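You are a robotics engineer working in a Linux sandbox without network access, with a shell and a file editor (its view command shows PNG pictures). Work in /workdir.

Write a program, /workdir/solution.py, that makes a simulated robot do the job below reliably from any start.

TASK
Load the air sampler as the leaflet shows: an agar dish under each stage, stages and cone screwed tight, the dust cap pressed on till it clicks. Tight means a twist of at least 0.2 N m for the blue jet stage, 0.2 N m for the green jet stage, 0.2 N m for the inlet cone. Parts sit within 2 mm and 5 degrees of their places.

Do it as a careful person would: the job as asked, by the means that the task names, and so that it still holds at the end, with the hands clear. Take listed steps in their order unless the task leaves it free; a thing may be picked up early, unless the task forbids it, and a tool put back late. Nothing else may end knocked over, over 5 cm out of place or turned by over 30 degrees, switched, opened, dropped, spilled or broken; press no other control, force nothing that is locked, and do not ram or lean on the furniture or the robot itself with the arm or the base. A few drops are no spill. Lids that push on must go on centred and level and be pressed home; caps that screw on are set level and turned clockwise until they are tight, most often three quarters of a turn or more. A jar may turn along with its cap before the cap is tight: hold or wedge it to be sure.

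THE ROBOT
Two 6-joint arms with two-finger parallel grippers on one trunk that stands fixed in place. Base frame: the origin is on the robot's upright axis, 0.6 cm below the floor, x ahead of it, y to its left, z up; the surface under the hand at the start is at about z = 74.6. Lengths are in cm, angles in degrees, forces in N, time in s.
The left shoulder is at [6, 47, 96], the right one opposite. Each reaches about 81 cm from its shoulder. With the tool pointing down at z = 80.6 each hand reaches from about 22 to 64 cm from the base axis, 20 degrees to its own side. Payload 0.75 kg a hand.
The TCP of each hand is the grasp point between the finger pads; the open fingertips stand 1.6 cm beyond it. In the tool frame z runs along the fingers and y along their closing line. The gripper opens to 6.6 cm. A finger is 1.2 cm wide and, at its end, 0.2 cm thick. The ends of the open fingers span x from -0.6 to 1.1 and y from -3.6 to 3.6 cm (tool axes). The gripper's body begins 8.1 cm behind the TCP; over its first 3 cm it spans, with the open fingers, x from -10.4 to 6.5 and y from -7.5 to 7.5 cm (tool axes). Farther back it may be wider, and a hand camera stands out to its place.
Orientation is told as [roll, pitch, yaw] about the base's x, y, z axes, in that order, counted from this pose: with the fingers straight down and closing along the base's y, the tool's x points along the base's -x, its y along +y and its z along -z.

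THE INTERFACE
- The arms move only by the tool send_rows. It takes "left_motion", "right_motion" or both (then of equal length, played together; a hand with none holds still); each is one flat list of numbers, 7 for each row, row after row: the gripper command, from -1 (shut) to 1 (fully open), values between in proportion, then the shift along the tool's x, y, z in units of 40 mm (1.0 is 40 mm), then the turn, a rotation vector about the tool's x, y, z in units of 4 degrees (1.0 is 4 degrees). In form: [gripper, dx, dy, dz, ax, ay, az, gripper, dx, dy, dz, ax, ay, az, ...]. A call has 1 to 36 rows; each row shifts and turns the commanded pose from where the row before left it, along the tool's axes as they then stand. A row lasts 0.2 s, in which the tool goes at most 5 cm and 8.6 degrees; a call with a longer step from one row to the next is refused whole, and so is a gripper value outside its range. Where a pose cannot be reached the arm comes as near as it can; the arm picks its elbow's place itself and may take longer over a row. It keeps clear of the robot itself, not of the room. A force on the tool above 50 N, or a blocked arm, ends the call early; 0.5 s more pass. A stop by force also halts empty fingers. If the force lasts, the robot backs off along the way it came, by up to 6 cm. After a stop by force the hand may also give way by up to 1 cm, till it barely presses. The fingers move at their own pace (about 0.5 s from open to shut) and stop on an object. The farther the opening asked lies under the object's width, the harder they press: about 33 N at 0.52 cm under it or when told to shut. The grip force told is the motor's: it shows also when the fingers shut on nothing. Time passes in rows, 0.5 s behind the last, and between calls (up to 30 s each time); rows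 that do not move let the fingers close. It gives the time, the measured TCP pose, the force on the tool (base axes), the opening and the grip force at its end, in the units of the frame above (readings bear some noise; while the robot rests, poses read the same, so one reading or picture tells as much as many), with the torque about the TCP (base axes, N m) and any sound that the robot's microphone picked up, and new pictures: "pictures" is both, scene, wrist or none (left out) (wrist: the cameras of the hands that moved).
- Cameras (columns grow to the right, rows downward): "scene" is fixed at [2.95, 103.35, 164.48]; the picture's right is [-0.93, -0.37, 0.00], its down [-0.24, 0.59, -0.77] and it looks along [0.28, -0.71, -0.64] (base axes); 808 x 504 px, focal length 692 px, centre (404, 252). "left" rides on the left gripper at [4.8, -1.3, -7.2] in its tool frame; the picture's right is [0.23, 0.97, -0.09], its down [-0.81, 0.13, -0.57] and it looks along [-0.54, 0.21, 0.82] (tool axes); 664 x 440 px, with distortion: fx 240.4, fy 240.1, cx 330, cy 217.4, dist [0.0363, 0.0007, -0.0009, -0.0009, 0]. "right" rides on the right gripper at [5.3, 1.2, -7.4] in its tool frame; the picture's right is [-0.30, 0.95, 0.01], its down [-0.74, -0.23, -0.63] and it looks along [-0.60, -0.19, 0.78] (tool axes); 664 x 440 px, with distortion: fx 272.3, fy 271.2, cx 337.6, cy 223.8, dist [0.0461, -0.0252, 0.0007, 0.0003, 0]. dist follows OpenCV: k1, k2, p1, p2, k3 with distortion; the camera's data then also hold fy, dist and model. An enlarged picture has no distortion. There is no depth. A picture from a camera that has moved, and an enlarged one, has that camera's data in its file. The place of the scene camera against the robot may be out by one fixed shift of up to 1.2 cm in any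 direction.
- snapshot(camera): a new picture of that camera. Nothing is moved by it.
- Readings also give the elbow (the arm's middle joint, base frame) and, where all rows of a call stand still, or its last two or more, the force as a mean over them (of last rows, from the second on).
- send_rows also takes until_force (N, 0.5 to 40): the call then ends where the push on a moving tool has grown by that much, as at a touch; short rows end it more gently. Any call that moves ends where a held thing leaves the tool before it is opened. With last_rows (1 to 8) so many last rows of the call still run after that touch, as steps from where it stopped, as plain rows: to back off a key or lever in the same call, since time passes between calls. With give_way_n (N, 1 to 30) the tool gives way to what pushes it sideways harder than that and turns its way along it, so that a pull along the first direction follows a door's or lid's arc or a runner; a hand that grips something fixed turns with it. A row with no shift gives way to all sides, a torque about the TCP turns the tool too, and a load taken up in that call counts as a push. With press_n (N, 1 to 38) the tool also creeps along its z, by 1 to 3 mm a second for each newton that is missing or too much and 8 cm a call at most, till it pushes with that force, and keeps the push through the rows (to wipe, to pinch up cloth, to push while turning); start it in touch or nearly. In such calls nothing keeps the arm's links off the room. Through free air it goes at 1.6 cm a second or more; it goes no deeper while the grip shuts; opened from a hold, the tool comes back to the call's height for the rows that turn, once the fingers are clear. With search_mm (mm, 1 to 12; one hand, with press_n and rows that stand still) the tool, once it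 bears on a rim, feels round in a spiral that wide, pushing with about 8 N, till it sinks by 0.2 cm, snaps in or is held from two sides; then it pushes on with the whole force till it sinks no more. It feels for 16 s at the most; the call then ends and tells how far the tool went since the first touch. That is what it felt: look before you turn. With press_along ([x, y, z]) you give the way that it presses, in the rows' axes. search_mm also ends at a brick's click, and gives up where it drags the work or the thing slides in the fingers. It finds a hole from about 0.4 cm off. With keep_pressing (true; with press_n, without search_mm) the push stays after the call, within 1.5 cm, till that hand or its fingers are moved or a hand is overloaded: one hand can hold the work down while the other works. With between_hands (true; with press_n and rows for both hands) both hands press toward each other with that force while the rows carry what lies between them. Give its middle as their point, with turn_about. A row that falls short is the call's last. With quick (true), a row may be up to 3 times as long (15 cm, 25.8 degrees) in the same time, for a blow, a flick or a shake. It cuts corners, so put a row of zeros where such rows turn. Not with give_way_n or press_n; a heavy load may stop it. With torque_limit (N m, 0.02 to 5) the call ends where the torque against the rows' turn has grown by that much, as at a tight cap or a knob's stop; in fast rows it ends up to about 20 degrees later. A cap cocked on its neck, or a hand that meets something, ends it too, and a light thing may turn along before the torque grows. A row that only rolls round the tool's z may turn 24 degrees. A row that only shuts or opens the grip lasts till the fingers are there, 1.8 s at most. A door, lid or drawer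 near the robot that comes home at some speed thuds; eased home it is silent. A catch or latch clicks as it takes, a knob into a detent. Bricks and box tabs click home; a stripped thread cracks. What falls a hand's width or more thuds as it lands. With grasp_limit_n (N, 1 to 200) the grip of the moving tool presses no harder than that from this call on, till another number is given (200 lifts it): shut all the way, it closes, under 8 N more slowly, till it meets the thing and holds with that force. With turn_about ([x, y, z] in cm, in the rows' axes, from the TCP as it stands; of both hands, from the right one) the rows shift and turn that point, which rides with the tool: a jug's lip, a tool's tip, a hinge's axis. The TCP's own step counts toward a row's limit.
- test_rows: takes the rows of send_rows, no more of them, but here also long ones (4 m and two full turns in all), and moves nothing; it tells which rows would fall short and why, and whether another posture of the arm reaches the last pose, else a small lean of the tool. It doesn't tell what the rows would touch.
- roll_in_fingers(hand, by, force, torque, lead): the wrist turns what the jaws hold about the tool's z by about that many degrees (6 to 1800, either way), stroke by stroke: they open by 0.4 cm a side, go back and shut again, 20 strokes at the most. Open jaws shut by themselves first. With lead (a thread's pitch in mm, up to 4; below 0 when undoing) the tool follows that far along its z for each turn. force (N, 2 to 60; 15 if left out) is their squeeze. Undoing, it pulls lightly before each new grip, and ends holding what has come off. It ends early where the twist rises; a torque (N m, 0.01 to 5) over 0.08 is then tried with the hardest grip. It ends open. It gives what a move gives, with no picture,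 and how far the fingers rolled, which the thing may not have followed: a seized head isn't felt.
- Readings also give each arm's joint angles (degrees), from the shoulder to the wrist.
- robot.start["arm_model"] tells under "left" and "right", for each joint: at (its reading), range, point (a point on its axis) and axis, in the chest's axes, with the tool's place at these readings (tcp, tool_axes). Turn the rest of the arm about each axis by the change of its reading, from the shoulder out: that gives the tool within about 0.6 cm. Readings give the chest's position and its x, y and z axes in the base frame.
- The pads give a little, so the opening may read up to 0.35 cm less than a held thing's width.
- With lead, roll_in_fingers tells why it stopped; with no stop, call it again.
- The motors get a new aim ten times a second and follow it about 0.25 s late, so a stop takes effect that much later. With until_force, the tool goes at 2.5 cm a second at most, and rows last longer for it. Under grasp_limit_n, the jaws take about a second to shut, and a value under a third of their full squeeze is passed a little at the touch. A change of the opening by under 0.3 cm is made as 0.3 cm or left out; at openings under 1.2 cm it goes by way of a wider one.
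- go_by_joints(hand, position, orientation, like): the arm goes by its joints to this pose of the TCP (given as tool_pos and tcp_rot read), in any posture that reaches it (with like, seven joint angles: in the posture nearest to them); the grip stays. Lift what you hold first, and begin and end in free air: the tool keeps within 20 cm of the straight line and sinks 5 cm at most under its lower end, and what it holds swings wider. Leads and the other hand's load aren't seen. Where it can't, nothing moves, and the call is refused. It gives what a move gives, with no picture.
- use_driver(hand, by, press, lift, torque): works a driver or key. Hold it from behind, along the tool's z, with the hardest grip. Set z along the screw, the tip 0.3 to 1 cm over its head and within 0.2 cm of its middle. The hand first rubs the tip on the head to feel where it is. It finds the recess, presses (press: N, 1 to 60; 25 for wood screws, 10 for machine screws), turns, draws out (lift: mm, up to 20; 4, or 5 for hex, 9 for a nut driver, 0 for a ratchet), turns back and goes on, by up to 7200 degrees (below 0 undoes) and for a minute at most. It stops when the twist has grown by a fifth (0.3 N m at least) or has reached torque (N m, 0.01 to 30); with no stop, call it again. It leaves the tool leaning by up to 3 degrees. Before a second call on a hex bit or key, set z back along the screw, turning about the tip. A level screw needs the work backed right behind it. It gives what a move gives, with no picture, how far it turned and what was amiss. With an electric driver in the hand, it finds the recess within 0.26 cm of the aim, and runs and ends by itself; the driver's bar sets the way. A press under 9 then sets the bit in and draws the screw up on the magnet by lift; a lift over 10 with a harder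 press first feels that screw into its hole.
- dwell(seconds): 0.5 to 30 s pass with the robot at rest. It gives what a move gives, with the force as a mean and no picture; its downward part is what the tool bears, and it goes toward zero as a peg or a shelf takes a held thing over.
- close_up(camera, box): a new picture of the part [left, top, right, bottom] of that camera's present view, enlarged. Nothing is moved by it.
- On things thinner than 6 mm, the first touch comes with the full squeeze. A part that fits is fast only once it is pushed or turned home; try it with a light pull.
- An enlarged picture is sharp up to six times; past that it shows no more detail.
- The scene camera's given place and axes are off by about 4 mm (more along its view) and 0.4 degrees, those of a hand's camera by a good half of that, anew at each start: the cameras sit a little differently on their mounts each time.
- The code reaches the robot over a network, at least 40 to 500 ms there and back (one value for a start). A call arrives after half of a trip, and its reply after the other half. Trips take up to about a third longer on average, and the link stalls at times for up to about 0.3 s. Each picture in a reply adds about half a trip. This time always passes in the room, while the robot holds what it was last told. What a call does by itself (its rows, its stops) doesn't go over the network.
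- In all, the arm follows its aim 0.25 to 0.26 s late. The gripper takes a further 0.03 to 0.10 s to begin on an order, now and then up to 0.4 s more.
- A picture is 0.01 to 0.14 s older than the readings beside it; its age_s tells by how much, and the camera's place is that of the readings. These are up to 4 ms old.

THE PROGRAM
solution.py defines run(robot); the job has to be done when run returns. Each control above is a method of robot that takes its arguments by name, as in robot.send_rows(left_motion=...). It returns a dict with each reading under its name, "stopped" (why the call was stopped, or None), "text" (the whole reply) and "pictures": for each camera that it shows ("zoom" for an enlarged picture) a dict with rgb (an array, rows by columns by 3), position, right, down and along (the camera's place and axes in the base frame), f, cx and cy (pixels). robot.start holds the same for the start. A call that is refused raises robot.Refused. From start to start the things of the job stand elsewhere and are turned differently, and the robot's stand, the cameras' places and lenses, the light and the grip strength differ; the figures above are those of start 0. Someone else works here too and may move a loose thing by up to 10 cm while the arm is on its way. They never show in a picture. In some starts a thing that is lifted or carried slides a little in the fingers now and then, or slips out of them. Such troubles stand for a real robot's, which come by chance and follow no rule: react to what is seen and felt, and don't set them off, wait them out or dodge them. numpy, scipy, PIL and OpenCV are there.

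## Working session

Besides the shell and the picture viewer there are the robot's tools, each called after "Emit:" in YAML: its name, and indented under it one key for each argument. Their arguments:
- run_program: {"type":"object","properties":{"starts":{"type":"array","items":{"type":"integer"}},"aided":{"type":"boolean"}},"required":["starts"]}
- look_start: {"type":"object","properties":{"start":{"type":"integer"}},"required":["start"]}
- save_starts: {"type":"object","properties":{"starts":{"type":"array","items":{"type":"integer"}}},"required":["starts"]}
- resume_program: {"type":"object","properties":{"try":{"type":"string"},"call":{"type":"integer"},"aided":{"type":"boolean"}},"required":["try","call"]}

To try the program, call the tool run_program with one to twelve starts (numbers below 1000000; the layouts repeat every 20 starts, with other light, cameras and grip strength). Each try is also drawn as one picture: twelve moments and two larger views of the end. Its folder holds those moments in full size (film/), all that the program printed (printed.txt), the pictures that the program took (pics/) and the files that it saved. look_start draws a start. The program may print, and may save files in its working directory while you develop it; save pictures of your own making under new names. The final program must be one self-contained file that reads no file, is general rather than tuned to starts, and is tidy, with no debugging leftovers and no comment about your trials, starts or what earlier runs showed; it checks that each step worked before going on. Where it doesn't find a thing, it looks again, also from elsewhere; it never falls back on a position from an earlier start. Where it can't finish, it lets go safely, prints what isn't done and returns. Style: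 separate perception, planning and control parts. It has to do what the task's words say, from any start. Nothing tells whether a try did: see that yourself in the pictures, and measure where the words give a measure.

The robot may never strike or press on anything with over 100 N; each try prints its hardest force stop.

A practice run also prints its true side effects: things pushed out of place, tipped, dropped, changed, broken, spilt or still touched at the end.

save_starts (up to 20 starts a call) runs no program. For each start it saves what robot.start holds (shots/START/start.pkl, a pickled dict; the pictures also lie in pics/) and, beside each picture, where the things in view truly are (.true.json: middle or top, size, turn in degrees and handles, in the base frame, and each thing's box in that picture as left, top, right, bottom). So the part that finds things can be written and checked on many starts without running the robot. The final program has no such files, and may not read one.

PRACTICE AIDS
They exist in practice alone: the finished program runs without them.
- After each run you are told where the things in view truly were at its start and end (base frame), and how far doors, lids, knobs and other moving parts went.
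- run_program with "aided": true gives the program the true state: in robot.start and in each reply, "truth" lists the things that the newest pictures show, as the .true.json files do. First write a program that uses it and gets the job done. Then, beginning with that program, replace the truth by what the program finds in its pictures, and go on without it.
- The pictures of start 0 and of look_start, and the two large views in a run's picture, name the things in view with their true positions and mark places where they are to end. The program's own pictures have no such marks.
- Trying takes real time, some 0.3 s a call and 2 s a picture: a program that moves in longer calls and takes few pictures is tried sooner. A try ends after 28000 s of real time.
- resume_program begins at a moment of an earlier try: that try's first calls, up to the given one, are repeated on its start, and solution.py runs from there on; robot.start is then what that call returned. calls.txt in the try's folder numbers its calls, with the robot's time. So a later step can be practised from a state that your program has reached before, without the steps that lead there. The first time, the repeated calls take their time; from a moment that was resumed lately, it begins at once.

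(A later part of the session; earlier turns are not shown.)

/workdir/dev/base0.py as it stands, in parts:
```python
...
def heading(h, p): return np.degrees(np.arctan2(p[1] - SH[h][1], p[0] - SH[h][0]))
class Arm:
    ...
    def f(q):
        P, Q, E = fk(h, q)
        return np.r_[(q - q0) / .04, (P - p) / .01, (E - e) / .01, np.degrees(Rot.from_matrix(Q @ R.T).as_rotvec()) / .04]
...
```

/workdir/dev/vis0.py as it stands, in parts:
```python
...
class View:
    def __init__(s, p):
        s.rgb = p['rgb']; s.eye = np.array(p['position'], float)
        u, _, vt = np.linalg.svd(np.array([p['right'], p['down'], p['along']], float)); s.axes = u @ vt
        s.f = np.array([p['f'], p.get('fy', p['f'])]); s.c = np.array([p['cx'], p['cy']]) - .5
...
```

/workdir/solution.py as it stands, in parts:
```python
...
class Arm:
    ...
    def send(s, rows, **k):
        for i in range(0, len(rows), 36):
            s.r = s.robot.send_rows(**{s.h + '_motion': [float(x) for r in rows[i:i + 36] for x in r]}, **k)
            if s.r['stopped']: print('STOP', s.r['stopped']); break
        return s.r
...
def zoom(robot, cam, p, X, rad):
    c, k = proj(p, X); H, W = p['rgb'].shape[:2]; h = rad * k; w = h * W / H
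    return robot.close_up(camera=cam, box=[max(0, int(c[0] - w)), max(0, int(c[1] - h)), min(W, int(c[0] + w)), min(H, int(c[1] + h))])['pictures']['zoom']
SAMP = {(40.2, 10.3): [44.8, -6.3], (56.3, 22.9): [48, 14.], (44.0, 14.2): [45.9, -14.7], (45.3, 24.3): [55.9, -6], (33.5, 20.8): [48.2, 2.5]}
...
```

View /workdir/view/a.png

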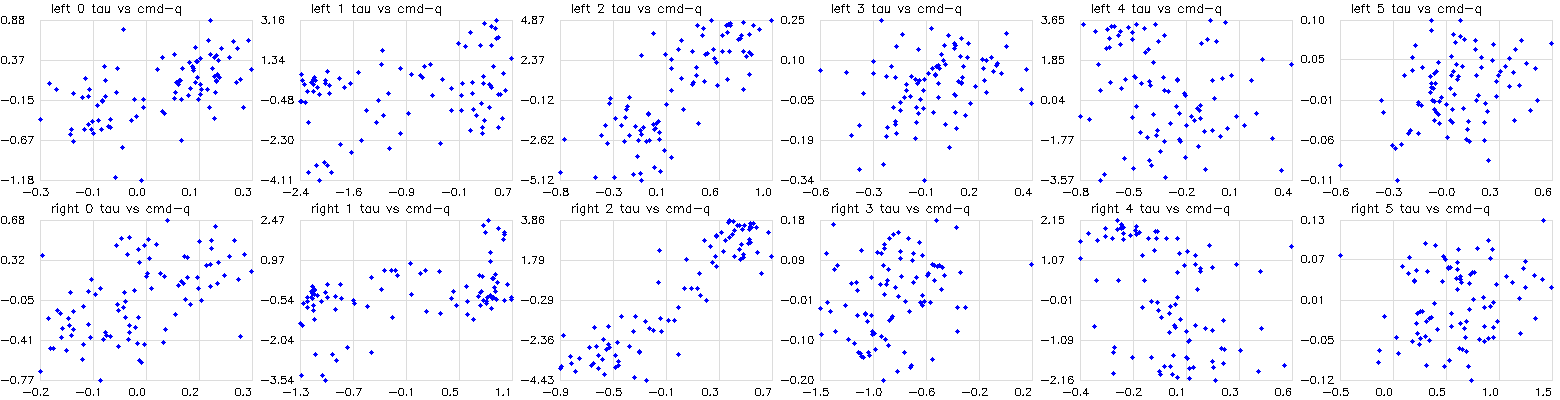

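```bash
cd /workdir; mkdir -p src; cat > src/a_geometry.py <<'EOF'
"""Loads the air sampler: three agar dishes, two jet stages, the inlet cone and the dust cap.

Lengths are in cm and angles in degrees. The file has five parts: geometry, perception,
planning, control, and the job that ties them together.
"""
import itertools
from dataclasses import dataclass, replace

import cv2
import numpy as np
from scipy.optimize import least_squares
from scipy.spatial.transform import Rotation

# ======================================================================================
# Geometry: rigid motions, the arms' kinematics and the shapes of the parts
# ======================================================================================

X, Y, Z = np.eye(3)


def unit(v):
    return v / np.linalg.norm(v, axis=-1, keepdims=True)


def turn(vector):
    """The rotation matrix of a rotation vector."""
    return cv2.Rodrigues(np.radians(np.asarray(vector, float)))[0]


def turn_vector(matrix):
    return Rotation.from_matrix(matrix).as_rotvec(degrees=True)


def angle_between(a, b):
    return np.degrees(np.arctan2(np.linalg.norm(np.cross(a, b)), a @ b))


def turn_onto(a, b):
    """The least rotation that takes direction a to direction b."""
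    return turn(unit(np.cross(a, b) + 1e-12) * angle_between(a, b))


def frame(axis, toward):
    """Rows x, y, z of a frame with z along the axis and x as near to `toward` as can be."""
    x = unit(toward - axis * (toward @ axis) + 1e-9)
    return np.array([x, np.cross(axis, x), axis])


def bearing(v):
    return np.degrees(np.arctan2(v[1], v[0]))


def flat_length(v):
    return np.hypot(v[..., 0], v[..., 1])


@dataclass(frozen=True)
class Pose:
    """The place of a tool and its axes (columns)."""
    pos: np.ndarray
    axes: np.ndarray

    def to_world(self, points):
        return self.pos + points @ self.axes.T

    def to_tool(self, points):
        return (points - self.pos) @ self.axes

    def shifted(self, step):
        return Pose(self.pos + step, self.axes)

    def turned(self, rotation, about):
        return Pose(about + rotation @ (self.pos - about), rotation @ self.axes)

    def toward(self, other, share):
        rotation = turn(share * turn_vector(other.axes @ self.axes.T))
        return Pose(self.pos + share * (other.pos - self.pos), rotation @ self.axes)


TOOL_DOWN = np.diag([-1.0, 1.0, -1.0])
FULL_OPENING = 6.6
PINCH = np.array([0.39, 0.0, 1.6])      # midway between the fingertips, in the tool frame


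def pinch_pose(point, heading, tilt):
    """Fingertips round a point, closing level, leaning from straight down toward the heading."""
    axes = turn(heading * Z) @ turn(-tilt * Y) @ TOOL_DOWN
    return Pose(point - axes @ PINCH, axes)


class Linkage:
    """An arm's six joints: waist, shoulder, elbow, forearm roll, wrist pitch and wrist roll."""
    UPPER_ARM, FOREARM, HAND, CRANK = 30.585, 30.0, 19.975, 11.227

    def __init__(self, model, chest):
        self.shoulder = np.array(chest) + model["point"][1]
        self.sense = np.sign(model["axis"][0][2])
        self.limits = np.delete(np.array(model["range"]), 2, axis=0)

    def chain(self, q):
        """The elbow, the wrist and the tool's pose at these joint angles."""
        waist = turn(self.sense * q[0] * Z)
        elbow = self.shoulder + self.UPPER_ARM * (waist @ turn((q[1] + self.CRANK) * Y))[:, 2]
        forearm = waist @ turn((q[1] + q[2]) * Y)
        wrist = elbow + self.FOREARM * forearm[:, 2]
        axes = forearm @ turn(self.sense * q[3] * Z) @ turn(q[4] * Y) @ turn(self.sense * q[5] * Z)
        return elbow, wrist, Pose(wrist + self.HAND * axes[:, 2], axes)

    def pose(self, q):
        return self.chain(q)[2]

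    def spare_reach(self, pose):
        wrist = pose.pos - self.HAND * pose.axes[:, 2]
        return self.UPPER_ARM + self.FOREARM - np.linalg.norm(wrist - self.shoulder)

    def joints(self, pose):
        """The joint angles for a pose, elbow up; beyond reach, those of the stretched arm."""
        wrist = pose.pos - self.HAND * pose.axes[:, 2] - self.shoulder
        span, a, b = np.linalg.norm(wrist), self.UPPER_ARM, self.FOREARM
        cosines = [(span ** 2 - a * a - b * b) / (2 * a * b), wrist[2] / span,
                   (span ** 2 + a * a - b * b) / (2 * a * span)]
        bend, slope, lift = np.degrees(np.arccos(np.clip(cosines, -1, 1)))
        forearm = turn(bearing(wrist) * Z) @ turn((slope - lift + bend) * Y)
        m = forearm.T @ pose.axes
        pitch = np.degrees(np.arccos(np.clip(m[2, 2], -1, 1)))
        return np.array([self.sense * bearing(wrist), slope - lift - self.CRANK, bend + self.CRANK,
                         self.sense * bearing(m[:, 2]), pitch, self.sense * bearing([-m[2, 0], m[2, 1]])])


@dataclass(frozen=True)
class Shape:
    """A round part of nominal size, by radii and by heights over its foot."""
    radius: float
    height: float
    grip_radius: float
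    grip_height: float
    rings: tuple        # sharp circular edges: (radius, height)
    walls: tuple        # outer walls: (lower radius, upper radius, lower height, upper height)
    solids: tuple       # what blocks the sight: (inner radius, then as for a wall)


def necked(top):
    """A drum that ends in the threaded neck with the recess for a dish."""
    ledge, floor = top - 0.8, top - 0.3
    return Shape(3.15, top, 2.8, top - 0.42,
                 rings=((2.705, top + .01), (2.8, top - .05), (2.572, top - .13), (2.57, floor),
                        (2.81, floor - .01), (2.8, ledge), (3.115, ledge), (3.152, ledge - .05), (3.14, 0)),
                 walls=((3.148, 3.148, 0, ledge), (2.8, 2.8, ledge, top)),
                 solids=((0, 3.12, 3.12, 0, ledge), (0, 2.78, 2.78, 0, floor),
                         (2.58, 2.78, 2.78, 0, top - .14), (2.67, 2.77, 2.77, 0, top)))


SOCKET = necked(1.6)
STAGE = necked(3.5)
DISH = Shape(2.5, 1.3, 2.5, 0.78,
             rings=((2.482, 1.26), (2.377, 1.267), (2.37, .4), (2.511, 0)),
             walls=((2.505, 2.505, 0, 1.27),),
             solids=((0, 2.5, 2.5, 0, .4), (2.38, 2.5, 2.5, 0, 1.27)))
CONE = Shape(3.15, 5.4, 1.2, 4.7,
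             rings=((1.161, 5.387), (1.205, 5.344), (.891, 5.384), (1.2, 4.21), (1.502, 4.184),
                    (3.156, 2.572), (3.151, 0)),
             walls=((3.16, 3.16, 0, 2.57), (3.156, 1.487, 2.57, 4.19), (1.2, 1.2, 4.2, 5.35)),
             solids=((0, 3.15, 3.15, 0, 2.6), (0, 3.2, 1.48, 2.5, 4.19), (0, 1.18, 1.18, 0, 5.37)))
CAP = Shape(1.5, 1.6, 1.5, 0.85,
            rings=((1.401, 1.588), (1.504, 1.487), (1.482, 0)),
            walls=((1.497, 1.497, 0, 1.49),),
            solids=((0, 1.49, 1.49, 0, 1.49), (0, 1.4, 1.4, 0, 1.59)))


@dataclass(frozen=True)
class Body:
    """A shape at a place: the middle of its foot, its axis and its size against the nominal one."""
    shape: Shape
    foot: np.ndarray
    axis: np.ndarray
    scale: float

    def at(self, height):
        """The point on the axis at a nominal height."""
        return self.foot + self.axis * height * self.scale

    @property
    def middle(self):
        return self.at(self.shape.height / 2)

    @property
    def grip_point(self):
        return self.at(self.shape.grip_height)

    @property
    def radius(self):
        return self.shape.radius * self.scale

    def shifted(self, step):
        return replace(self, foot=self.foot + step)

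    def stacked(self, shape, height):
        """Another shape on the same axis, with its foot at a nominal height of this one."""
        return replace(self, shape=shape, foot=self.at(height))

    def in_tool(self, pose):
        return replace(self, foot=pose.to_tool(self.foot), axis=self.axis @ pose.axes)

    def in_world(self, pose):
        return replace(self, foot=pose.to_world(self.foot), axis=pose.axes @ self.axis)

    def contains(self, points, skin=0.03):
        d = (points - self.foot) / self.scale
        z = d @ self.axis
        r = np.sqrt(np.maximum((d * d).sum(-1) - z * z, 0))
        hit = np.zeros(z.shape, bool)
        for inner, r0, r1, z0, z1 in self.shape.solids:
            outer = r0 + (r1 - r0) * (z - z0) / (z1 - z0)
            hit |= (z > z0 + skin) & (z < z1 - skin) & (r < outer - skin) & (r >= inner + skin * (inner > 0))
        return hit

    def outline(self, eye, spacing):
        """Points and tangents of the sharp edges, and of the walls' contours as seen from the eye."""
        axes = frame(self.axis, eye - self.foot)
        out, _, up = axes @ (eye - self.foot) / self.scale
        points, tangents = [], []
        for r, z in self.shape.rings:
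            t = np.linspace(-np.pi, np.pi, int(2 * np.pi * r / spacing), endpoint=False)
            points.append(np.c_[r * np.cos(t), r * np.sin(t), np.full_like(t, z)])
            tangents.append(np.c_[-np.sin(t), np.cos(t), np.zeros_like(t)])
        for (r0, r1, z0, z1), side in itertools.product(self.shape.walls, (1, -1)):
            cos = (r0 + (r1 - r0) * (up - z0) / (z1 - z0)) / out
            if abs(cos) < 1:
                spoke = np.array([cos, side * np.sqrt(1 - cos * cos), 0])
                low, high = r0 * spoke + z0 * Z, r1 * spoke + z1 * Z
                count = max(2, int(1.5 * np.linalg.norm(high - low) / spacing))
                points.append(low + (np.arange(count)[:, None] + .5) / count * (high - low))
                tangents.append(np.tile(unit(high - low), (count, 1)))
        return self.foot + self.scale * np.vstack(points) @ axes, np.vstack(tangents) @ axes


@dataclass(frozen=True)
class Fingers:
    """The two wedge-shaped fingers of a tool."""
    pose: Pose
    opening: float
    TIP_BACK, TIP_FRONT, TIP_THICKNESS = -0.1, 0.885, 0.19
    BACK_SLOPE, FRONT_SLOPE, INNER_SLOPE, OUTER_SLOPE = -0.355, 0.205, 0.097, 0.432

    def contains(self, points, skin=0.1):
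        x, y, z = np.moveaxis(self.pose.to_tool(points), -1, 0)
        rise, out = PINCH[2] - z, np.abs(y) - self.opening / 2
        return ((rise > -skin) & (rise < 7)
                & (x > self.TIP_BACK + self.BACK_SLOPE * rise - skin)
                & (x < self.TIP_FRONT + self.FRONT_SLOPE * rise + skin)
                & (out > self.INNER_SLOPE * rise - skin)
                & (out < self.TIP_THICKNESS + self.OUTER_SLOPE * rise + skin))

    def outline(self):
        """Points and tangents of the edges near the tips that the hand's own camera sees."""
        points, tangents = [], []
        back = np.array([self.TIP_BACK, self.opening / 2, PINCH[2]])
        front = np.array([self.TIP_FRONT, self.opening / 2, PINCH[2]])
        edges = [(back, front - back), (back, 2 * np.array([self.BACK_SLOPE, self.INNER_SLOPE, -1])),
                 (front + self.TIP_THICKNESS * Y, 2 * np.array([self.FRONT_SLOPE, self.OUTER_SLOPE, -1]))]
        for (start, run_along), side in itertools.product(edges, (1, -1)):
            points.append((start + np.linspace(.12, .88, 14)[:, None] * run_along) * [1, side, 1])
            tangents.append(np.tile(unit(run_along) * [1, side, 1], (14, 1)))
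        return self.pose.to_world(np.vstack(points)), np.vstack(tangents) @ self.pose.axes.T


EOF
cat > src/b_fit.py <<'EOF'
# ======================================================================================
# Perception: cameras, edge fitting, and finding the things on the bench
# ======================================================================================

@dataclass(frozen=True)
class Camera:
    eye: np.ndarray
    axes: np.ndarray        # rows: right, down, along
    focal: np.ndarray
    centre: np.ndarray
    size: np.ndarray        # columns, rows

    @staticmethod
    def of(picture):
        u, _, vt = np.linalg.svd(np.array([picture["right"], picture["down"], picture["along"]], float))
        return Camera(np.array(picture["position"], float), u @ vt,
                      np.array([picture["f"], picture.get("fy", picture["f"])], float),
                      np.array([picture["cx"], picture["cy"]]) - 0.5, np.array(picture["rgb"].shape[1::-1]))

    def in_tool(self, pose):
        return replace(self, eye=pose.to_tool(self.eye), axes=self.axes @ pose.axes)

    def in_world(self, pose):
        return replace(self, eye=pose.to_world(self.eye), axes=self.axes @ pose.axes.T)

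    def depth(self, points):
        return (points - self.eye) @ self.axes[2]

    def pixels_per_cm(self, point):
        return self.focal[0] / self.depth(point)

    def project(self, points):
        d = (points - self.eye) @ self.axes.T
        return d[..., :2] / np.maximum(d[..., 2:], 0.01) * self.focal + self.centre

    def project_edges(self, points, tangents):
        """The pixels of edge points and the edges' normals there."""
        pixels = self.project(points)
        along = unit(self.project(points + 0.01 * tangents) - pixels + 1e-12)
        return pixels, np.stack([-along[..., 1], along[..., 0]], -1)

    def shows(self, points, border=0):
        pixels = self.project(points)
        return ((pixels >= border) & (pixels <= self.size - 1 - border)).all(-1)

    def on_level(self, pixel, height):
        """Where a pixel's line of sight meets a level plane."""
        ray = np.r_[(pixel - self.centre) / self.focal, 1] @ self.axes
        return self.eye + ray * (height - self.eye[2]) / min(ray[2], -1e-3)

    def box_round(self, point, radius):
        """The box of the picture that holds a ball, or None if its middle is out of view."""
        if self.depth(point) < 2 or not self.shows(point):
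            return None
        right, down, _ = frame(unit(point - self.eye), self.axes[0])
        t = np.linspace(0, 2 * np.pi, 16)[:, None]
        rim = self.project(point + radius * (np.cos(t) * right + np.sin(t) * down))
        low, high = np.maximum(rim.min(0), 0), np.minimum(rim.max(0), self.size)
        extent = self.size * np.clip(((high - low) / self.size).max(), 1 / 7, 1)
        corner = np.clip((low + high - extent) / 2, 0, self.size - extent)
        return [int(round(v)) for v in (*corner, *(corner + extent))]


class View:
    """An undistorted picture with its camera, and its edges sorted by direction."""
    DIRECTIONS = 12

    def __init__(self, rgb, camera):
        self.rgb, self.camera = rgb, camera
        self.smooth = cv2.GaussianBlur(16 * np.sqrt(rgb.astype(np.float32) + 12), (0, 0), 1.0)
        gx, gy = cv2.Sobel(self.smooth, -1, 1, 0), cv2.Sobel(self.smooth, -1, 0, 1)
        xx, yy, xy = (gx * gx).sum(2), (gy * gy).sum(2), (gx * gy).sum(2)
        angle = 0.5 * np.arctan2(2 * xy, xx - yy)
        strength = np.sqrt(0.5 * (xx + yy + np.hypot(xx - yy, 2 * xy)))
        self.grain = max(np.percentile(strength[rgb.min(2) < 250], 35), 1.5)
        dx, dy = ((8 * strength * f(angle)).astype(np.int16) for f in (np.cos, np.sin))
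        edge = cv2.Canny(dx, dy, 8 * 3 * self.grain, 8 * 6 * self.grain, L2gradient=True) > 0
        n = self.DIRECTIONS
        slot = angle / np.pi * n
        blank = [~(edge & (np.abs((slot - k + n / 2) % n - n / 2) < 1.2)) for k in range(n)]
        self.gaps = np.array([cv2.distanceTransform(b.astype(np.uint8), cv2.DIST_L2, 3) for b in blank])
        self.gaps[:, [0, -1], :] = self.gaps[:, :, [0, -1]] = 30

    def gap_to_edge(self, pixels, normals):
        """How many pixels lie between each pixel and the nearest edge with that normal."""
        slot = np.round(np.arctan2(normals[..., 1], normals[..., 0]) / np.pi * self.DIRECTIONS).astype(int)
        at = np.clip(pixels + 0.5, 0, self.camera.size - 1).astype(int)
        return self.gaps[slot % self.DIRECTIONS, at[..., 1], at[..., 0]]

    def step_to_edge(self, pixels, normals, reach):
        """The signed step along each normal to the likeliest edge, and a weight from 0 to 1."""
        t = np.arange(-reach - 1, reach + 1.01, 0.5)
        at = (pixels[:, None] + normals[:, None] * t[:, None]).astype(np.float32)
        strip = cv2.remap(self.smooth, at[..., 0], at[..., 1], cv2.INTER_CUBIC, borderMode=cv2.BORDER_REPLICATE)
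        slope = 8 * np.linalg.norm(strip[:, 2:] - strip[:, :-2], axis=2) / self.grain
        t, before, peak, after = t[2:-2], slope[:, :-2], slope[:, 1:-1], slope[:, 2:]
        merit = ((peak >= before) & (peak > after) & (peak > 2)) * np.sqrt(np.minimum(peak, 12))
        best = (merit * np.exp(-2 * (t / reach) ** 2)).argmax(1)
        pick = np.arange(len(best)), best
        fine = 0.25 * (after - before)[pick] / np.maximum((2 * peak - before - after)[pick], 1e-6)
        return t[best] + np.clip(fine, -.25, .25), (merit[pick] > 0) * np.minimum(peak[pick] / 6, 1)


@dataclass(frozen=True)
class Doubt:
    """How far a guess may be out: across the line of sight, along it, and in tilt."""
    across: float
    along: float
    tilt: float

    @property
    def spread(self):
        return np.array([self.across, self.across, self.along, self.tilt, self.tilt])


@dataclass(frozen=True)
class Match:
    body: Body
    quality: float      # the share of the outline in sight that lies on edges of the picture


class Sketch:
    """A body's visible outline in a picture, and how it moves with three shifts and two tilts."""
    SIGHT_STEPS = np.r_[np.geomspace(0.04, 1.0, 20), np.arange(1.15, 9, 0.15)]

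    def __init__(self, camera, body, blockers, spacing):
        points, tangents = body.outline(camera.eye, spacing)
        sight = points[:, None] + unit(camera.eye - points)[:, None] * self.SIGHT_STEPS[:, None]
        facing = ~body.contains(sight).any(1)
        seen = facing & camera.shows(points, 3)
        for blocker in blockers:
            seen &= ~blocker.contains(sight).any(1)
        self.share_seen = seen.sum() / max(facing.sum(), 1)
        keep = seen if seen.sum() >= 10 else np.ones_like(seen)
        points, tangents = points[keep], tangents[keep]
        self.body, self.pivot = body, points.mean(0)
        look = unit(self.pivot - camera.eye)
        self.shifts, self.hinges = frame(look, body.axis), frame(body.axis, look)[:2]
        self.pixels, self.normals = camera.project_edges(points, tangents)
        moves = list(self.shifts) + [np.radians(1) * np.cross(h, points - self.pivot) for h in self.hinges]
        self.slopes = np.array([(camera.project(points + 0.01 * m) - self.pixels) / 0.01 for m in moves])

    def moved(self, step):
        rotation = turn(step[3:] @ self.hinges)
        foot = self.pivot + rotation @ (self.body.foot - self.pivot) + step[:3] @ self.shifts
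        return replace(self.body, foot=foot, axis=rotation @ self.body.axis)

    def step_to(self, other):
        return np.r_[self.shifts @ (other.middle - self.body.middle),
                     np.degrees(self.hinges @ np.cross(self.body.axis, other.axis))]

    def score(self, view, steps, tolerance):
        gaps = view.gap_to_edge(self.pixels + np.tensordot(steps, self.slopes, 1), self.normals)
        return (1 / (1 + (gaps / max(tolerance * view.camera.pixels_per_cm(self.pivot), 1)) ** 2)).mean(1)


def rough_places(view, guess, doubt, blockers, count):
    """The best few distinct shifts of the guess, from a search over a grid."""
    sketch = Sketch(view.camera, guess, blockers, 0.45)
    pitch = max(0.12, doubt.across / 22)
    side = np.arange(-round(doubt.across / pitch), round(doubt.across / pitch) + 1) * pitch
    layers = int(round(doubt.along / (0.04 * view.camera.depth(guess.middle))))
    depths = np.arange(-layers, layers + 1) * doubt.along / (layers + 0.5)
    steps = np.stack(np.meshgrid(side, side, depths, [0], [0]), -1).reshape(-1, 5)
    scores = sketch.score(view, steps, 0.13)
    places = []
    while len(places) < count and scores.max() > 0:
        best = steps[scores.argmax()]
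        places.append(sketch.moved(best))
        scores[flat_length(steps - best) < 0.3] = 0
    return places


def close_in(view, body, guess, doubt, blockers):
    """Narrows a rough place down by a random search that shrinks round its best samples."""
    random = np.random.default_rng(0)
    depth = view.camera.depth(body.middle)
    spread = np.diag(np.minimum(doubt.spread * 0.6, [.15, .15, .025 * depth, 90, 90]) ** 2)
    for tolerances in ((.12, .1), (.08, .06, .05, .04)):
        sketch, best = Sketch(view.camera, body, blockers, 0.3), np.zeros(5)
        for tolerance in tolerances:
            steps = np.vstack([best, random.multivariate_normal(best, spread, 500)])
            stray = np.maximum(np.abs(steps - sketch.step_to(guess)) / doubt.spread - 1, 0)
            elite = steps[np.argsort(0.1 * (stray ** 2).sum(1) - sketch.score(view, steps, tolerance))[:20]]
            best = elite[0]
            spread = (elite - best).T @ (elite - best) / 24 + np.diag([.01, .01, .02, .1, .1]) ** 2
        body = sketch.moved(best)
    return body


def polish(view, body, guess, doubt, blockers):
    """Lays the outline on the nearest edges by robust least squares."""
    density = view.camera.pixels_per_cm(body.middle)
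    prior = np.diag((4 / doubt.spread) ** 2)
    for tolerances in ((.06, .05), (.04, .03, .03)):
        sketch, step = Sketch(view.camera, body, blockers, 0.12), np.zeros(5)
        slopes = (sketch.slopes * sketch.normals).sum(-1).T
        for tolerance in tolerances:
            pixels = sketch.pixels + np.tensordot(step, sketch.slopes, 1)
            miss, trust = view.step_to_edge(pixels, sketch.normals, max(2.5, round(2 * tolerance * density)))
            miss = miss + slopes @ step
            for _ in range(4):
                weight = trust / (1 + ((miss - slopes @ step) / max(tolerance * density, .7)) ** 2) ** 2
                step = np.linalg.solve(slopes.T @ (slopes * weight[:, None]) + prior,
                                       slopes.T @ (weight * miss) + prior @ sketch.step_to(guess))
        body = sketch.moved(step)
    gaps = view.gap_to_edge(sketch.pixels + np.tensordot(step, sketch.slopes, 1), sketch.normals)
    return Match(body, np.mean(gaps < max(0.045 * density, 1.5)) * min(1.0, sketch.share_seen / 0.35))


def fit_body(view, guess, doubt, blockers=()):
    """The place near a guess where the body's outline lies best on the picture's edges."""
    best = Match(guess, 0.0)
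    for rough in rough_places(view, guess, doubt, blockers, 4):
        match = polish(view, close_in(view, rough, guess, doubt, blockers), guess, doubt, blockers)
        best = max(best, match, key=lambda m: m.quality)
        if best.quality > 0.9:
            break
    return best


def fit_fingers(view, fingers):
    """The shift that lays the fingers' outline on the picture's edges, and the share that fits."""
    points, tangents = fingers.outline()
    _, normals = view.camera.project_edges(points, tangents)
    shift = np.zeros(3)
    for reach, tolerance in ((0.8, 4.0), (0.12, 1.5)):
        side = np.linspace(-reach, reach, 17)
        shifts = shift + np.stack(np.meshgrid(side, side, side), -1).reshape(-1, 3)
        gaps = view.gap_to_edge(view.camera.project(points + shifts[:, None]), normals)
        shift = shifts[(1 / (1 + (gaps / tolerance) ** 2)).mean(1).argmax()]
    pixels = view.camera.project(points + shift)
    miss, trust = view.step_to_edge(pixels, normals, 5)
    fit = least_squares(lambda s: trust * (((view.camera.project(points + s) - pixels) * normals).sum(1) - miss),
                        shift, loss="soft_l1")
    return fit.x, np.mean(view.gap_to_edge(view.camera.project(points + fit.x), normals) < 3)


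EOF
cat > dev/t_fit.py <<'EOF'
import sys,pickle,time; sys.path.insert(0,'dev')
exec(open('src/a_geometry.py').read()+open('src/b_fit.py').read())
np.set_printoptions(precision=2,suppress=True,linewidth=200)
for st in (4,6,12,14,16):
    L=pickle.load(open(f'runs/005_start{st}/log.pkl','rb'))
    s={4:.945,6:1.076,12:1.007,14:1.029,16:1.024}[st]
    o={'scene':'','hand':'','fhand':''};t0=time.time()
    for kind,t,p,r in L:
        if kind=='fhand' and r[t+'_gripper_width']>1:
            P=Pose(np.array(r[t+'_tool_pos']),Rotation.from_euler('xyz',r[t+'_tcp_rot'],degrees=True).as_matrix()@TOOL_DOWN)
            sh,q=fit_fingers(View(p['rgb'],Camera.of(p)),Fingers(P,r[t+'_gripper_width'])); o[kind]+=' %s %.2f'%(sh@P.axes,q)
        if kind not in('scene','hand'): continue
        nm=t['name'].split()[-1]; v=View(p['rgb'],Camera.of(p))
        c=np.r_[t['centre'][:2],t['foot_top_z'][0]+(6*s if nm=='sampler' else 0)]
        m=fit_body(v,Body(dict(dish=DISH,stage=STAGE,cone=CONE,cap=CAP,sampler=SOCKET)[nm],c,Z,s),Doubt(3,4,1) if kind=='scene' else Doubt(3,2.5,5))
        o[kind]+=' %s %.2f'%(nm,m.quality)+(str(np.degrees(m.body.axis[:2]).round(1)) if kind=='hand' else '')
    print(st,time.time()-t0,*o.items(),sep='\n  ')
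EOF
python3 dev/t_fit.py
```

```text
4
  4.6919121742248535
  ('scene', ' dish 0.22 dish 0.99 dish 0.33 stage 0.25 stage 0.98 cone 0.96 cap 1.00 sampler 0.13')
  ('hand', ' dish 0.92[-0.9 -2.5] dish 0.95[-0.1 -1. ] dish 0.93[-0.4 -2.3] stage 0.68[ 0.7 -1.4] stage 0.89[-0.1 -1.3] cone 0.86[ 0.3 -1.2] cap 0.89[ 0.4 -1.4] sampler 0.87[ 0.6 -1.6]')
  ('fhand', ' [-0.12  0.    0.44] 1.00 [-0.13  0.    0.46] 1.00 [-0.18 -0.04  0.16] 0.99 [-0.19 -0.08  0.22] 1.00')
6
  4.824533700942993
  ('scene', ' dish 0.33 dish 0.85 dish 0.76 stage 0.94 stage 0.95 cone 0.13 cap 0.97 sampler 0.13')
  ('hand', ' dish 0.62[ 2.  -0.2] dish 0.89[2.  0.4] dish 0.86[1.9 0.2] stage 0.88[ 1.3 -1. ] stage 0.83[ 1.4 -0.8] cone 0.85[ 0.2 -1. ] cap 0.94[ 0.4 -0.9] sampler 0.87[ 1.7 -0.4]')
  ('fhand', ' [-0.15 -0.21  0.27] 1.00 [-0.13 -0.2   0.26] 0.99 [ 0.1   0.28 -0.28] 1.00 [ 0.02  0.27 -0.28] 0.98')
12
  3.7745110988616943
  ('scene', ' dish 0.98 dish 0.96 dish 0.97 stage 0.95 stage 0.96 cone 0.92 cap 0.98 sampler 0.96')
  ('hand', ' dish 0.91[ 0.8 -0. ] dish 0.90[1.  0.4] dish 0.91[ 0.2 -2.1] stage 0.91[-1.2 -2.1] stage 0.91[-2.2 -1.2] cone 0.87[-1.4 -2.2] cap 0.90[-1.9 -1.4] sampler 0.67[-0.9 -2.3]')
  ('fhand', ' [ 0.22 -0.11 -0.1 ] 1.00 [ 0.22 -0.1  -0.1 ] 1.00 [ 0.08  0.28 -0.38] 1.00 [ 0.04  0.25 -0.38] 1.00')
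14
  3.8951966762542725
  ('scene', ' dish 0.20 dish 0.90 dish 0.32 stage 0.97 stage 0.97 cone 0.15 cap 0.20 sampler 0.29')
  ('hand', ' dish 0.92[1.2 1.7] dish 0.82[-1.3  2.4] dish 0.92[1.5 1.7] stage 0.91[-2.3  1.1] stage 0.94[-2.1  1.1] cap 0.96[0.9 2.4] sampler 0.93[-2.2  1.6]')
  ('fhand', ' [-0.26 -0.31  0.19] 0.99 [-0.3  -0.3   0.21] 1.00 [-0.2   0.08  0.14] 0.98 [-0.2   0.06  0.18] 1.00')
16
  4.075931549072266
  ('scene', ' dish 0.50 dish 0.91 dish 0.91 stage 0.94 stage 0.88 cone 0.93 cap 0.99 sampler 0.92')
  ('hand', ' dish 0.84[-2.4 -1. ] dish 0.89[-2.2 -2. ] dish 0.87[-1.6 -2.6] stage 0.90[ 2.  -2.5] stage 0.90[ 2.5 -1.7] cone 0.91[ 2.8 -0.8] cap 0.93[-2.5 -1.4] sampler 0.90[-3.  -1.2]')
  ('fhand', ' [ 0.23  0.16 -0.14] 0.94 [ 0.23  0.17 -0.1 ] 1.00 [-0.06 -0.13 -0.02] 1.00 [-0.08 -0.1   0.01] 0.96')
```

```bash
cd /workdir; cat > src/e_control.py <<'EOF'
# ======================================================================================
# Control: the link to the robot, and arms that make up for their joints' friction
# ======================================================================================

class Link:
    """Passes calls to the robot and keeps its newest readings."""

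    def __init__(self, robot):
        self.robot = robot
        self.readings = dict(robot.start)

    def call(self, name, **arguments):
        reply = getattr(self.robot, name)(**arguments)
        self.readings.update(reply)
        return reply

    def enlarge(self, camera, box):
        return self.call("close_up", camera=camera, box=box)["pictures"]["zoom"]


class SceneEye:
    """The fixed camera."""

    def __init__(self, link):
        self.link = link
        self.camera = Camera.of(link.robot.start["pictures"]["scene"])

    def view(self, box):
        picture = self.link.enlarge("scene", box)
        return View(picture["rgb"], Camera.of(picture))


class Friction:
    """How far each joint stays behind its aim, moving up or down; learnt as the arm moves."""

    def __init__(self, linkage):
        self.linkage = linkage
        self.learnt = np.zeros((2, 6))

    def bounds(self, q):
        stretch = flat_length(self.linkage.chain(q)[1] - self.linkage.shoulder) / 50
        rising = [-0.16, -1.7 + 1.2 * stretch, -0.5, -0.1, -0.1, -0.15]
        falling = [0.16, -0.55 + 2.5 * stretch, 0.45, 0.1, 0.35, 0.15]
        return np.array([rising, falling]) + self.learnt

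    def lag(self, q, senses):
        """Joint angles less their aims; a sense of zero leaves a joint in the middle of its play."""
        rising, falling = self.bounds(q)
        return (rising + falling) / 2 + senses * (rising - falling) / 2

    def learn(self, q, aim, senses):
        miss = np.clip(q - aim - self.lag(q, senses), -1, 1)
        self.learnt[0] += miss * np.select([senses > 0, senses < 0], [0.6, 0.15])
        self.learnt[1] += miss * np.select([senses < 0, senses > 0], [0.6, 0.15])


class Arm:
    """One arm with its gripper and its camera."""
    ROW_SHIFT, ROW_TURN, ROWS_PER_CALL = 4.0, 4.0, 36
    LEAST_MOVE = np.array([0.02, 0.03, 0.05, 0.03, 0.03, 0.03])

    def __init__(self, link, side):
        start = link.robot.start
        self.link, self.side = link, side
        self.linkage = Linkage(start["arm_model"][side], start["chest position"])
        self.friction = Friction(self.linkage)
        self.aim = self.read_pose
        self.asked_opening = FULL_OPENING
        self.twist = np.eye(3)      # from the tool's axes as read to those seen by the camera
        self.camera_shift = np.zeros(3)
        self.mounted_camera = Camera.of(start["pictures"][side]).in_tool(self.read_pose)

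    def reading(self, name):
        return np.array(self.link.readings[f"{self.side}_{name}"], float)

    @property
    def read_pose(self):
        rotation = Rotation.from_euler("xyz", self.reading("tcp_rot"), degrees=True).as_matrix()
        return Pose(self.reading("tool_pos"), rotation @ TOOL_DOWN)

    @property
    def pose(self):
        read = self.read_pose
        return Pose(read.pos, self.twist @ read.axes)

    @property
    def opening(self):
        return float(self.reading("gripper_width"))

    @property
    def fingers(self):
        return Fingers(self.pose, self.opening)

    @property
    def camera(self):
        return self.mounted_camera.in_world(self.pose)

    def joints(self, pose):
        return self.linkage.joints(Pose(pose.pos, self.twist.T @ pose.axes))

    def view(self, box):
        picture = self.link.enlarge(self.side, box)
        return View(picture["rgb"], replace(Camera.of(picture), eye=self.camera.eye, axes=self.camera.axes))

    def calibrate_camera(self):
        """Finds where the camera sits against the fingertips; tells whether that worked."""
        pose = self.pose
        shift, quality = fit_fingers(self.view(self.camera.box_round(pose.to_world(PINCH), 4.2)), self.fingers)
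        if quality > 0.8:
            self.mounted_camera = replace(self.mounted_camera, eye=self.mounted_camera.eye - shift @ pose.axes)
        return quality > 0.8

    def level_by(self, upright):
        """Corrects the tool's axes by a body seen just now that stands upright; returns that body."""
        seen = upright.in_tool(self.pose)
        self.twist = turn_onto(upright.axis, Z) @ self.twist
        return seen.in_world(self.pose)

    def send(self, aims, **options):
        """Plays a row for each aim, or more rows where a step is too long; returns why it stopped."""
        rows = []
        for aim in aims:
            start = self.aim
            count = 1 + int(max(np.linalg.norm(aim.pos - start.pos) / 4.8,
                                np.linalg.norm(turn_vector(start.axes.T @ aim.axes)) / 8.2))
            for k in range(count):
                step = start.toward(aim, (k + 1) / count)
                rows.append([2 * self.asked_opening / FULL_OPENING - 1,
                             *(self.aim.to_tool(step.pos) / self.ROW_SHIFT),
                             *(turn_vector(self.aim.axes.T @ step.axes) / self.ROW_TURN)])
                self.aim = step
        for k in range(0, len(rows), self.ROWS_PER_CALL):
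            motion = {f"{self.side}_motion": np.ravel(rows[k:k + self.ROWS_PER_CALL]).tolist()}
            stopped = self.link.call("send_rows", **motion, **options)["stopped"]
            if stopped:
                return stopped
        return None

    def follow(self, path, learn=True, **options):
        """Moves through a list of joint angles, with each aim set ahead by its joint's lag."""
        path = np.array([self.joints(self.pose), *path])
        steps = np.diff(path, axis=0)
        senses = np.sign(steps) * (np.abs(steps).sum(0) > self.LEAST_MOVE)
        stations = zip([path[0], *path[1:], path[-1]], [0.7 * senses[0], *senses, senses[-1]])
        aims = [q - self.friction.lag(q, sense) for q, sense in stations]
        stopped = self.send([self.linkage.pose(aim) for aim in aims], **options)
        if learn and not stopped:
            self.friction.learn(self.joints(self.pose), aims[-1], senses[-1])
        return stopped

    def glide(self, goal, pace=1.0, **options):
        """Moves the tool along a straight line, `pace` cm in a row."""
        start = self.pose
        count = 1 + int(max(np.linalg.norm(goal.pos - start.pos),
                            np.linalg.norm(turn_vector(goal.axes @ start.axes.T)) / 3) / pace)
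        return self.follow([self.joints(start.toward(goal, (k + 1) / count)) for k in range(count)], **options)

    def settle(self, goal, sideways=0.05, upward=0.08, tries=8):
        """Moves to a pose and corrects until the readings agree with it."""
        for _ in range(tries):
            pose = self.pose
            miss = goal.to_world(PINCH) - pose.to_world(PINCH)
            askew = np.linalg.norm(turn_vector(goal.axes @ pose.axes.T))
            if flat_length(miss) < sideways and abs(miss[2]) < upward and askew < 0.8:
                return True
            self.glide(goal, 0.6)
        return False

    def set_fingers(self, opening, force=200, rows=4):
        self.asked_opening = min(opening, FULL_OPENING)
        return self.send([self.aim] * rows, grasp_limit_n=force)


EOF
cat > dev/hooks.py <<'EOF'

# ---- development hooks ----
import pickle, time
np.set_printoptions(precision=2, suppress=True, linewidth=220)
LOG = []
VERB = [True]
def _wrap():
    global fit_body
    call0 = Link.call
    def call(self, name, **a):
        r = call0(self, name, **a); self.n = getattr(self, 'n', 0) + 1; NCALL[0] = self.n
        LOG.append(('call', self.n, name, a, {k: v for k, v in r.items() if k != 'pictures'}))
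        extra = [l for l in r['text'].split('\n') if not l.startswith(('left_', 'right_', 'chest', 'time_s', 'left joints', 'right joints')) and 'f, cx and cy' not in l]
        if r['stopped'] or extra: print('   #%d' % self.n, name, 'STOP' if r['stopped'] else '', r['stopped'] or '', extra)
        return r
    Link.call = call
    learn0 = Friction.learn
    def learn(self, q, aim, senses):
        LOG.append(('lag', self.linkage.sense, q, aim, senses, self.lag(q, senses))); learn0(self, q, aim, senses)
    Friction.learn = learn
    fit0 = fit_body
    def fit_body(view, guess, doubt, blockers=()):
        m = fit0(view, guess, doubt, blockers)
        LOG.append(('fit', NCALL[0], view.rgb, _plain(view.camera), _plain(guess), _plain(doubt), [_plain(b) for b in blockers], _plain(m)))
        return m
NCALL = [0]
def _plain(o):
    if isinstance(o, Shape): return ('shape', [k for k in ('SOCKET', 'STAGE', 'DISH', 'CONE', 'CAP') if globals()[k] is o][0])
    if hasattr(o, '__dataclass_fields__'): return ('obj', type(o).__name__, {k: _plain(getattr(o, k)) for k in o.__dataclass_fields__})
    return o
_wrap()
_run0 = run
def run(robot):
    try: _run0(robot)
    finally: pickle.dump(LOG, open('log.pkl', 'wb'))
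EOF
cat > dev/exp1.py <<'EOF'
def st(a, tag=''):
    p = a.pose
    print('#%d' % a.link.n, tag, 'pinch', p.to_world(PINCH), 'F', a.reading('wrist_force'), 'T', a.reading('ft_torque'), 'w', a.opening, a.reading('grasp_force'), 'hd %.1f' % bearing(-p.axes[:, 0]))
def look(a, guess, doubt, blockers=(), rad=None):
    v = a.view(a.camera.box_round(guess.middle, rad or guess.radius + doubt.across + .5))
    return fit_body(v, guess, doubt, (a.fingers, *blockers))
def truth(link, *names):
    T = link.call('snapshot', camera='scene')['truth']
    print('   TRUTH', [(t['name'][:5], t['centre'], t['foot_top_z'], t['yaw'], t['tilt']) for t in T if t['name'].split()[0] in names])
def settle(a, goal, **k):
    n = a.link.n; ok = a.settle(goal, **k); print('   settle', ok, a.link.n - n, a.pose.to_world(PINCH) - goal.to_world(PINCH))
def pick(a, body, tilt, force, hd=None, test=False):
    hd = bearing(body.foot - a.linkage.shoulder) if hd is None else hd
    p = a.pose; a.glide(p.shifted(Z * max(0, 95 - p.pos[2])), 2)
    g = pinch_pose(body.grip_point, hd, tilt); a.glide(g.shifted(Z * (95 - g.pos[2])), 2.5); a.glide(g.shifted(6 * Z), 1.5)
    m = look(a, body, Doubt(2.5, 2, 5)); print('look', m.quality, m.body.foot - body.foot, np.degrees(m.body.axis[:2])); body = a.level_by(m.body)
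    settle(a, pinch_pose(body.at(body.shape.height + .7), hd, tilt), sideways=.1, upward=.2)
    m = look(a, body, Doubt(.6, .6, 2)); print('look', m.quality, m.body.foot - body.foot, np.degrees(m.body.axis[:2])); body = a.level_by(m.body)
    settle(a, pinch_pose(body.at(body.shape.height + .5), hd, tilt), sideways=.07, upward=.2)
    g = pinch_pose(body.grip_point, hd, tilt)
    a.glide(g, .3); print('   down', a.pose.to_world(PINCH) - body.grip_point); settle(a, g, sideways=.1, upward=.08)
    for f in ((3, 5, 8, 12) if test else ()):
        a.set_fingers(0, f, 8); st(a, 'grip %d' % f)
    a.set_fingers(0, force, 8); st(a, 'grip')
    held = body.in_tool(a.pose)
    a.glide(a.pose.shifted(3 * Z), .7); st(a, 'lift')
    m = look(a, held.in_world(a.pose), Doubt(.6, .6, 5)); h2 = m.body.in_tool(a.pose)
    print('held', m.quality, held.grip_point, held.axis, '->', h2.grip_point, h2.axis)
    return h2
def place(a, o, held, seat, base, tilt, hd, clear):
    """seat: foot of the part when it first touches, in the observer's frame"""
    p = a.pose; a.glide(p.shifted(Z * max(0, 96 - p.pos[2])), 2)
    def goal(foot, held):
        g = pinch_pose(np.zeros(3), hd, tilt); g = g.turned(turn_onto(held.in_world(g).axis, Z), g.pos)
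        return g.shifted(foot - held.in_world(g).foot)
    g = goal(seat + Z * (clear + 3), held); a.glide(g.shifted(Z * max(0, 96 - g.pos[2])), 2); a.glide(g, 1)
    off = np.zeros(3)
    for k, hgt in enumerate((clear, clear, .25, .25, None)):
        guess = held.in_world(a.pose).shifted(off)
        v = o.view(o.camera.box_round((guess.middle + base.middle) / 2, 6 if k == 0 else 4.5))
        m = fit_body(v, guess, Doubt(2.5, 2.5, 4) if k == 0 else Doubt(.5, .5, 2), () if k == 0 else (Fingers(a.pose.shifted(off), a.opening), base))
        b = fit_body(v, base, Doubt(.3, .3, 1), (m.body,))
        print('obs %.2f %.2f' % (m.quality, b.quality), 'vs guess', m.body.foot - guess.foot, 'vs seat', m.body.foot - seat, 'tilt', np.degrees(m.body.axis[:2]), 'base', b.body.foot - base.foot, np.degrees(b.body.axis[:2]))
        if k in (2, 4):
            hw = held.in_world(a.pose); v2 = a.view(a.camera.box_round(hw.foot, 4.5)); m2 = fit_body(v2, hw, Doubt(.3, .3, 2), (a.fingers,))
            b2 = fit_body(v2, base.shifted(-off), Doubt(.4, .4, 1), (a.fingers, m2.body))
            print('    own %.2f %.2f' % (m2.quality, b2.quality), 'vs seat', m2.body.foot - b2.body.foot - (seat - base.foot), np.degrees(m2.body.axis[:2]), np.degrees(b2.body.axis[:2]))
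        a.twist = turn_onto(guess.axis, m.body.axis) @ a.twist
        off = m.body.foot - held.in_world(a.pose).foot
        if hgt is not None: settle(a, goal(seat - off + hgt * Z, held), upward=.15)
    for d in (-.1, -.45, -.8):
        a.glide(goal(seat - off + d * Z, held), .15, learn=False); st(a, 'lower'); print('     foot-seat', held.in_world(a.pose).foot + off - seat)
    return off
def run(robot):
    link = Link(robot); L, R = Arm(link, 'left'), Arm(link, 'right')
    T = {t['name'].split()[0]: t for t in robot.start['truth']}
    z0 = T['red']['foot_top_z'][0]
    s, sx, a, o, dish, hds = {73.9: (1.076, [47.0, 14.8], L, R, 'yellow', None), 73.0: (1.007, [45.4, -11.8], R, L, 'red', 85), 74.1: (1.024, [48.3, 4.9], L, R, 'yellow', None)}[z0]
    B = lambda n, sh: Body(sh, np.r_[T[n]['centre'][:2], z0], Z, s)
    print(L.calibrate_camera(), R.calibrate_camera())
    sock = Body(SOCKET, np.r_[sx, z0 + 6 * s], Z, s)
    hd = bearing(sock.foot - o.linkage.shoulder)
    o.glide(pinch_pose(sock.at(2) + turn(hd * Z) @ [-16, 0, 10], hd, 40), 2.5)
    m = look(o, sock, Doubt(3, 3, 5)); sock = o.level_by(m.body); m = look(o, sock, Doubt(.5, .5, 2)); print('socket', m.quality, m.body.foot - sock.foot); sock = o.level_by(m.body)
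    tilt = 22; hd = bearing(sock.foot - a.linkage.shoulder)
    held = pick(a, B(dish, DISH), tilt, 8, hd=hds, test=True)
    place(a, o, held, sock.at(1.6), sock, tilt, hd, .8)
    a.set_fingers(6.6); a.glide(a.pose.shifted(4 * Z), .7)
    m = look(o, sock.stacked(DISH, 1.3), Doubt(.6, .6, 6), (sock,)); print('dish', m.quality, m.body.foot - sock.at(1.3), np.degrees(m.body.axis[:2])); truth(link, dish)
    held = pick(a, B('green' if z0 == 73.9 else 'blue', STAGE), tilt, 15, test=True)
    off = place(a, o, held, sock.at(1.6), sock, tilt, hd + 40, 1.7)
    def obs():
        guess = held.in_world(a.pose).shifted(off)
        m = look(o, guess, Doubt(.6, .6, 5), (Fingers(a.pose.shifted(off), a.opening),)); print('   stage %.2f' % m.quality, m.body.foot - sock.at(.8), np.degrees(m.body.axis[:2]))
    obs(); truth(link, 'blue', 'green')
    p0 = a.pose; c = held.in_world(p0).foot
    for k in range(1, 9):
        a.follow([a.joints(p0.turned(turn(-(10 * k - d) * Z), c).shifted(-.6 * Z)) for d in (5, 0)], learn=False); st(a, 'turn')
        if k % 4 == 0: obs()
    a.set_fingers(6.6); a.glide(a.pose.shifted(3 * Z), .7)
    m = look(o, sock.stacked(STAGE, 1.3), Doubt(.6, .6, 6)); print('stage', m.quality, m.body.foot - sock.at(.8), np.degrees(m.body.axis[:2])); truth(link, 'blue', 'green')
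EOF
cat src/a_geometry.py src/b_fit.py src/e_control.py dev/exp1.py dev/hooks.py > solution.py
```

```text
(no output)
```

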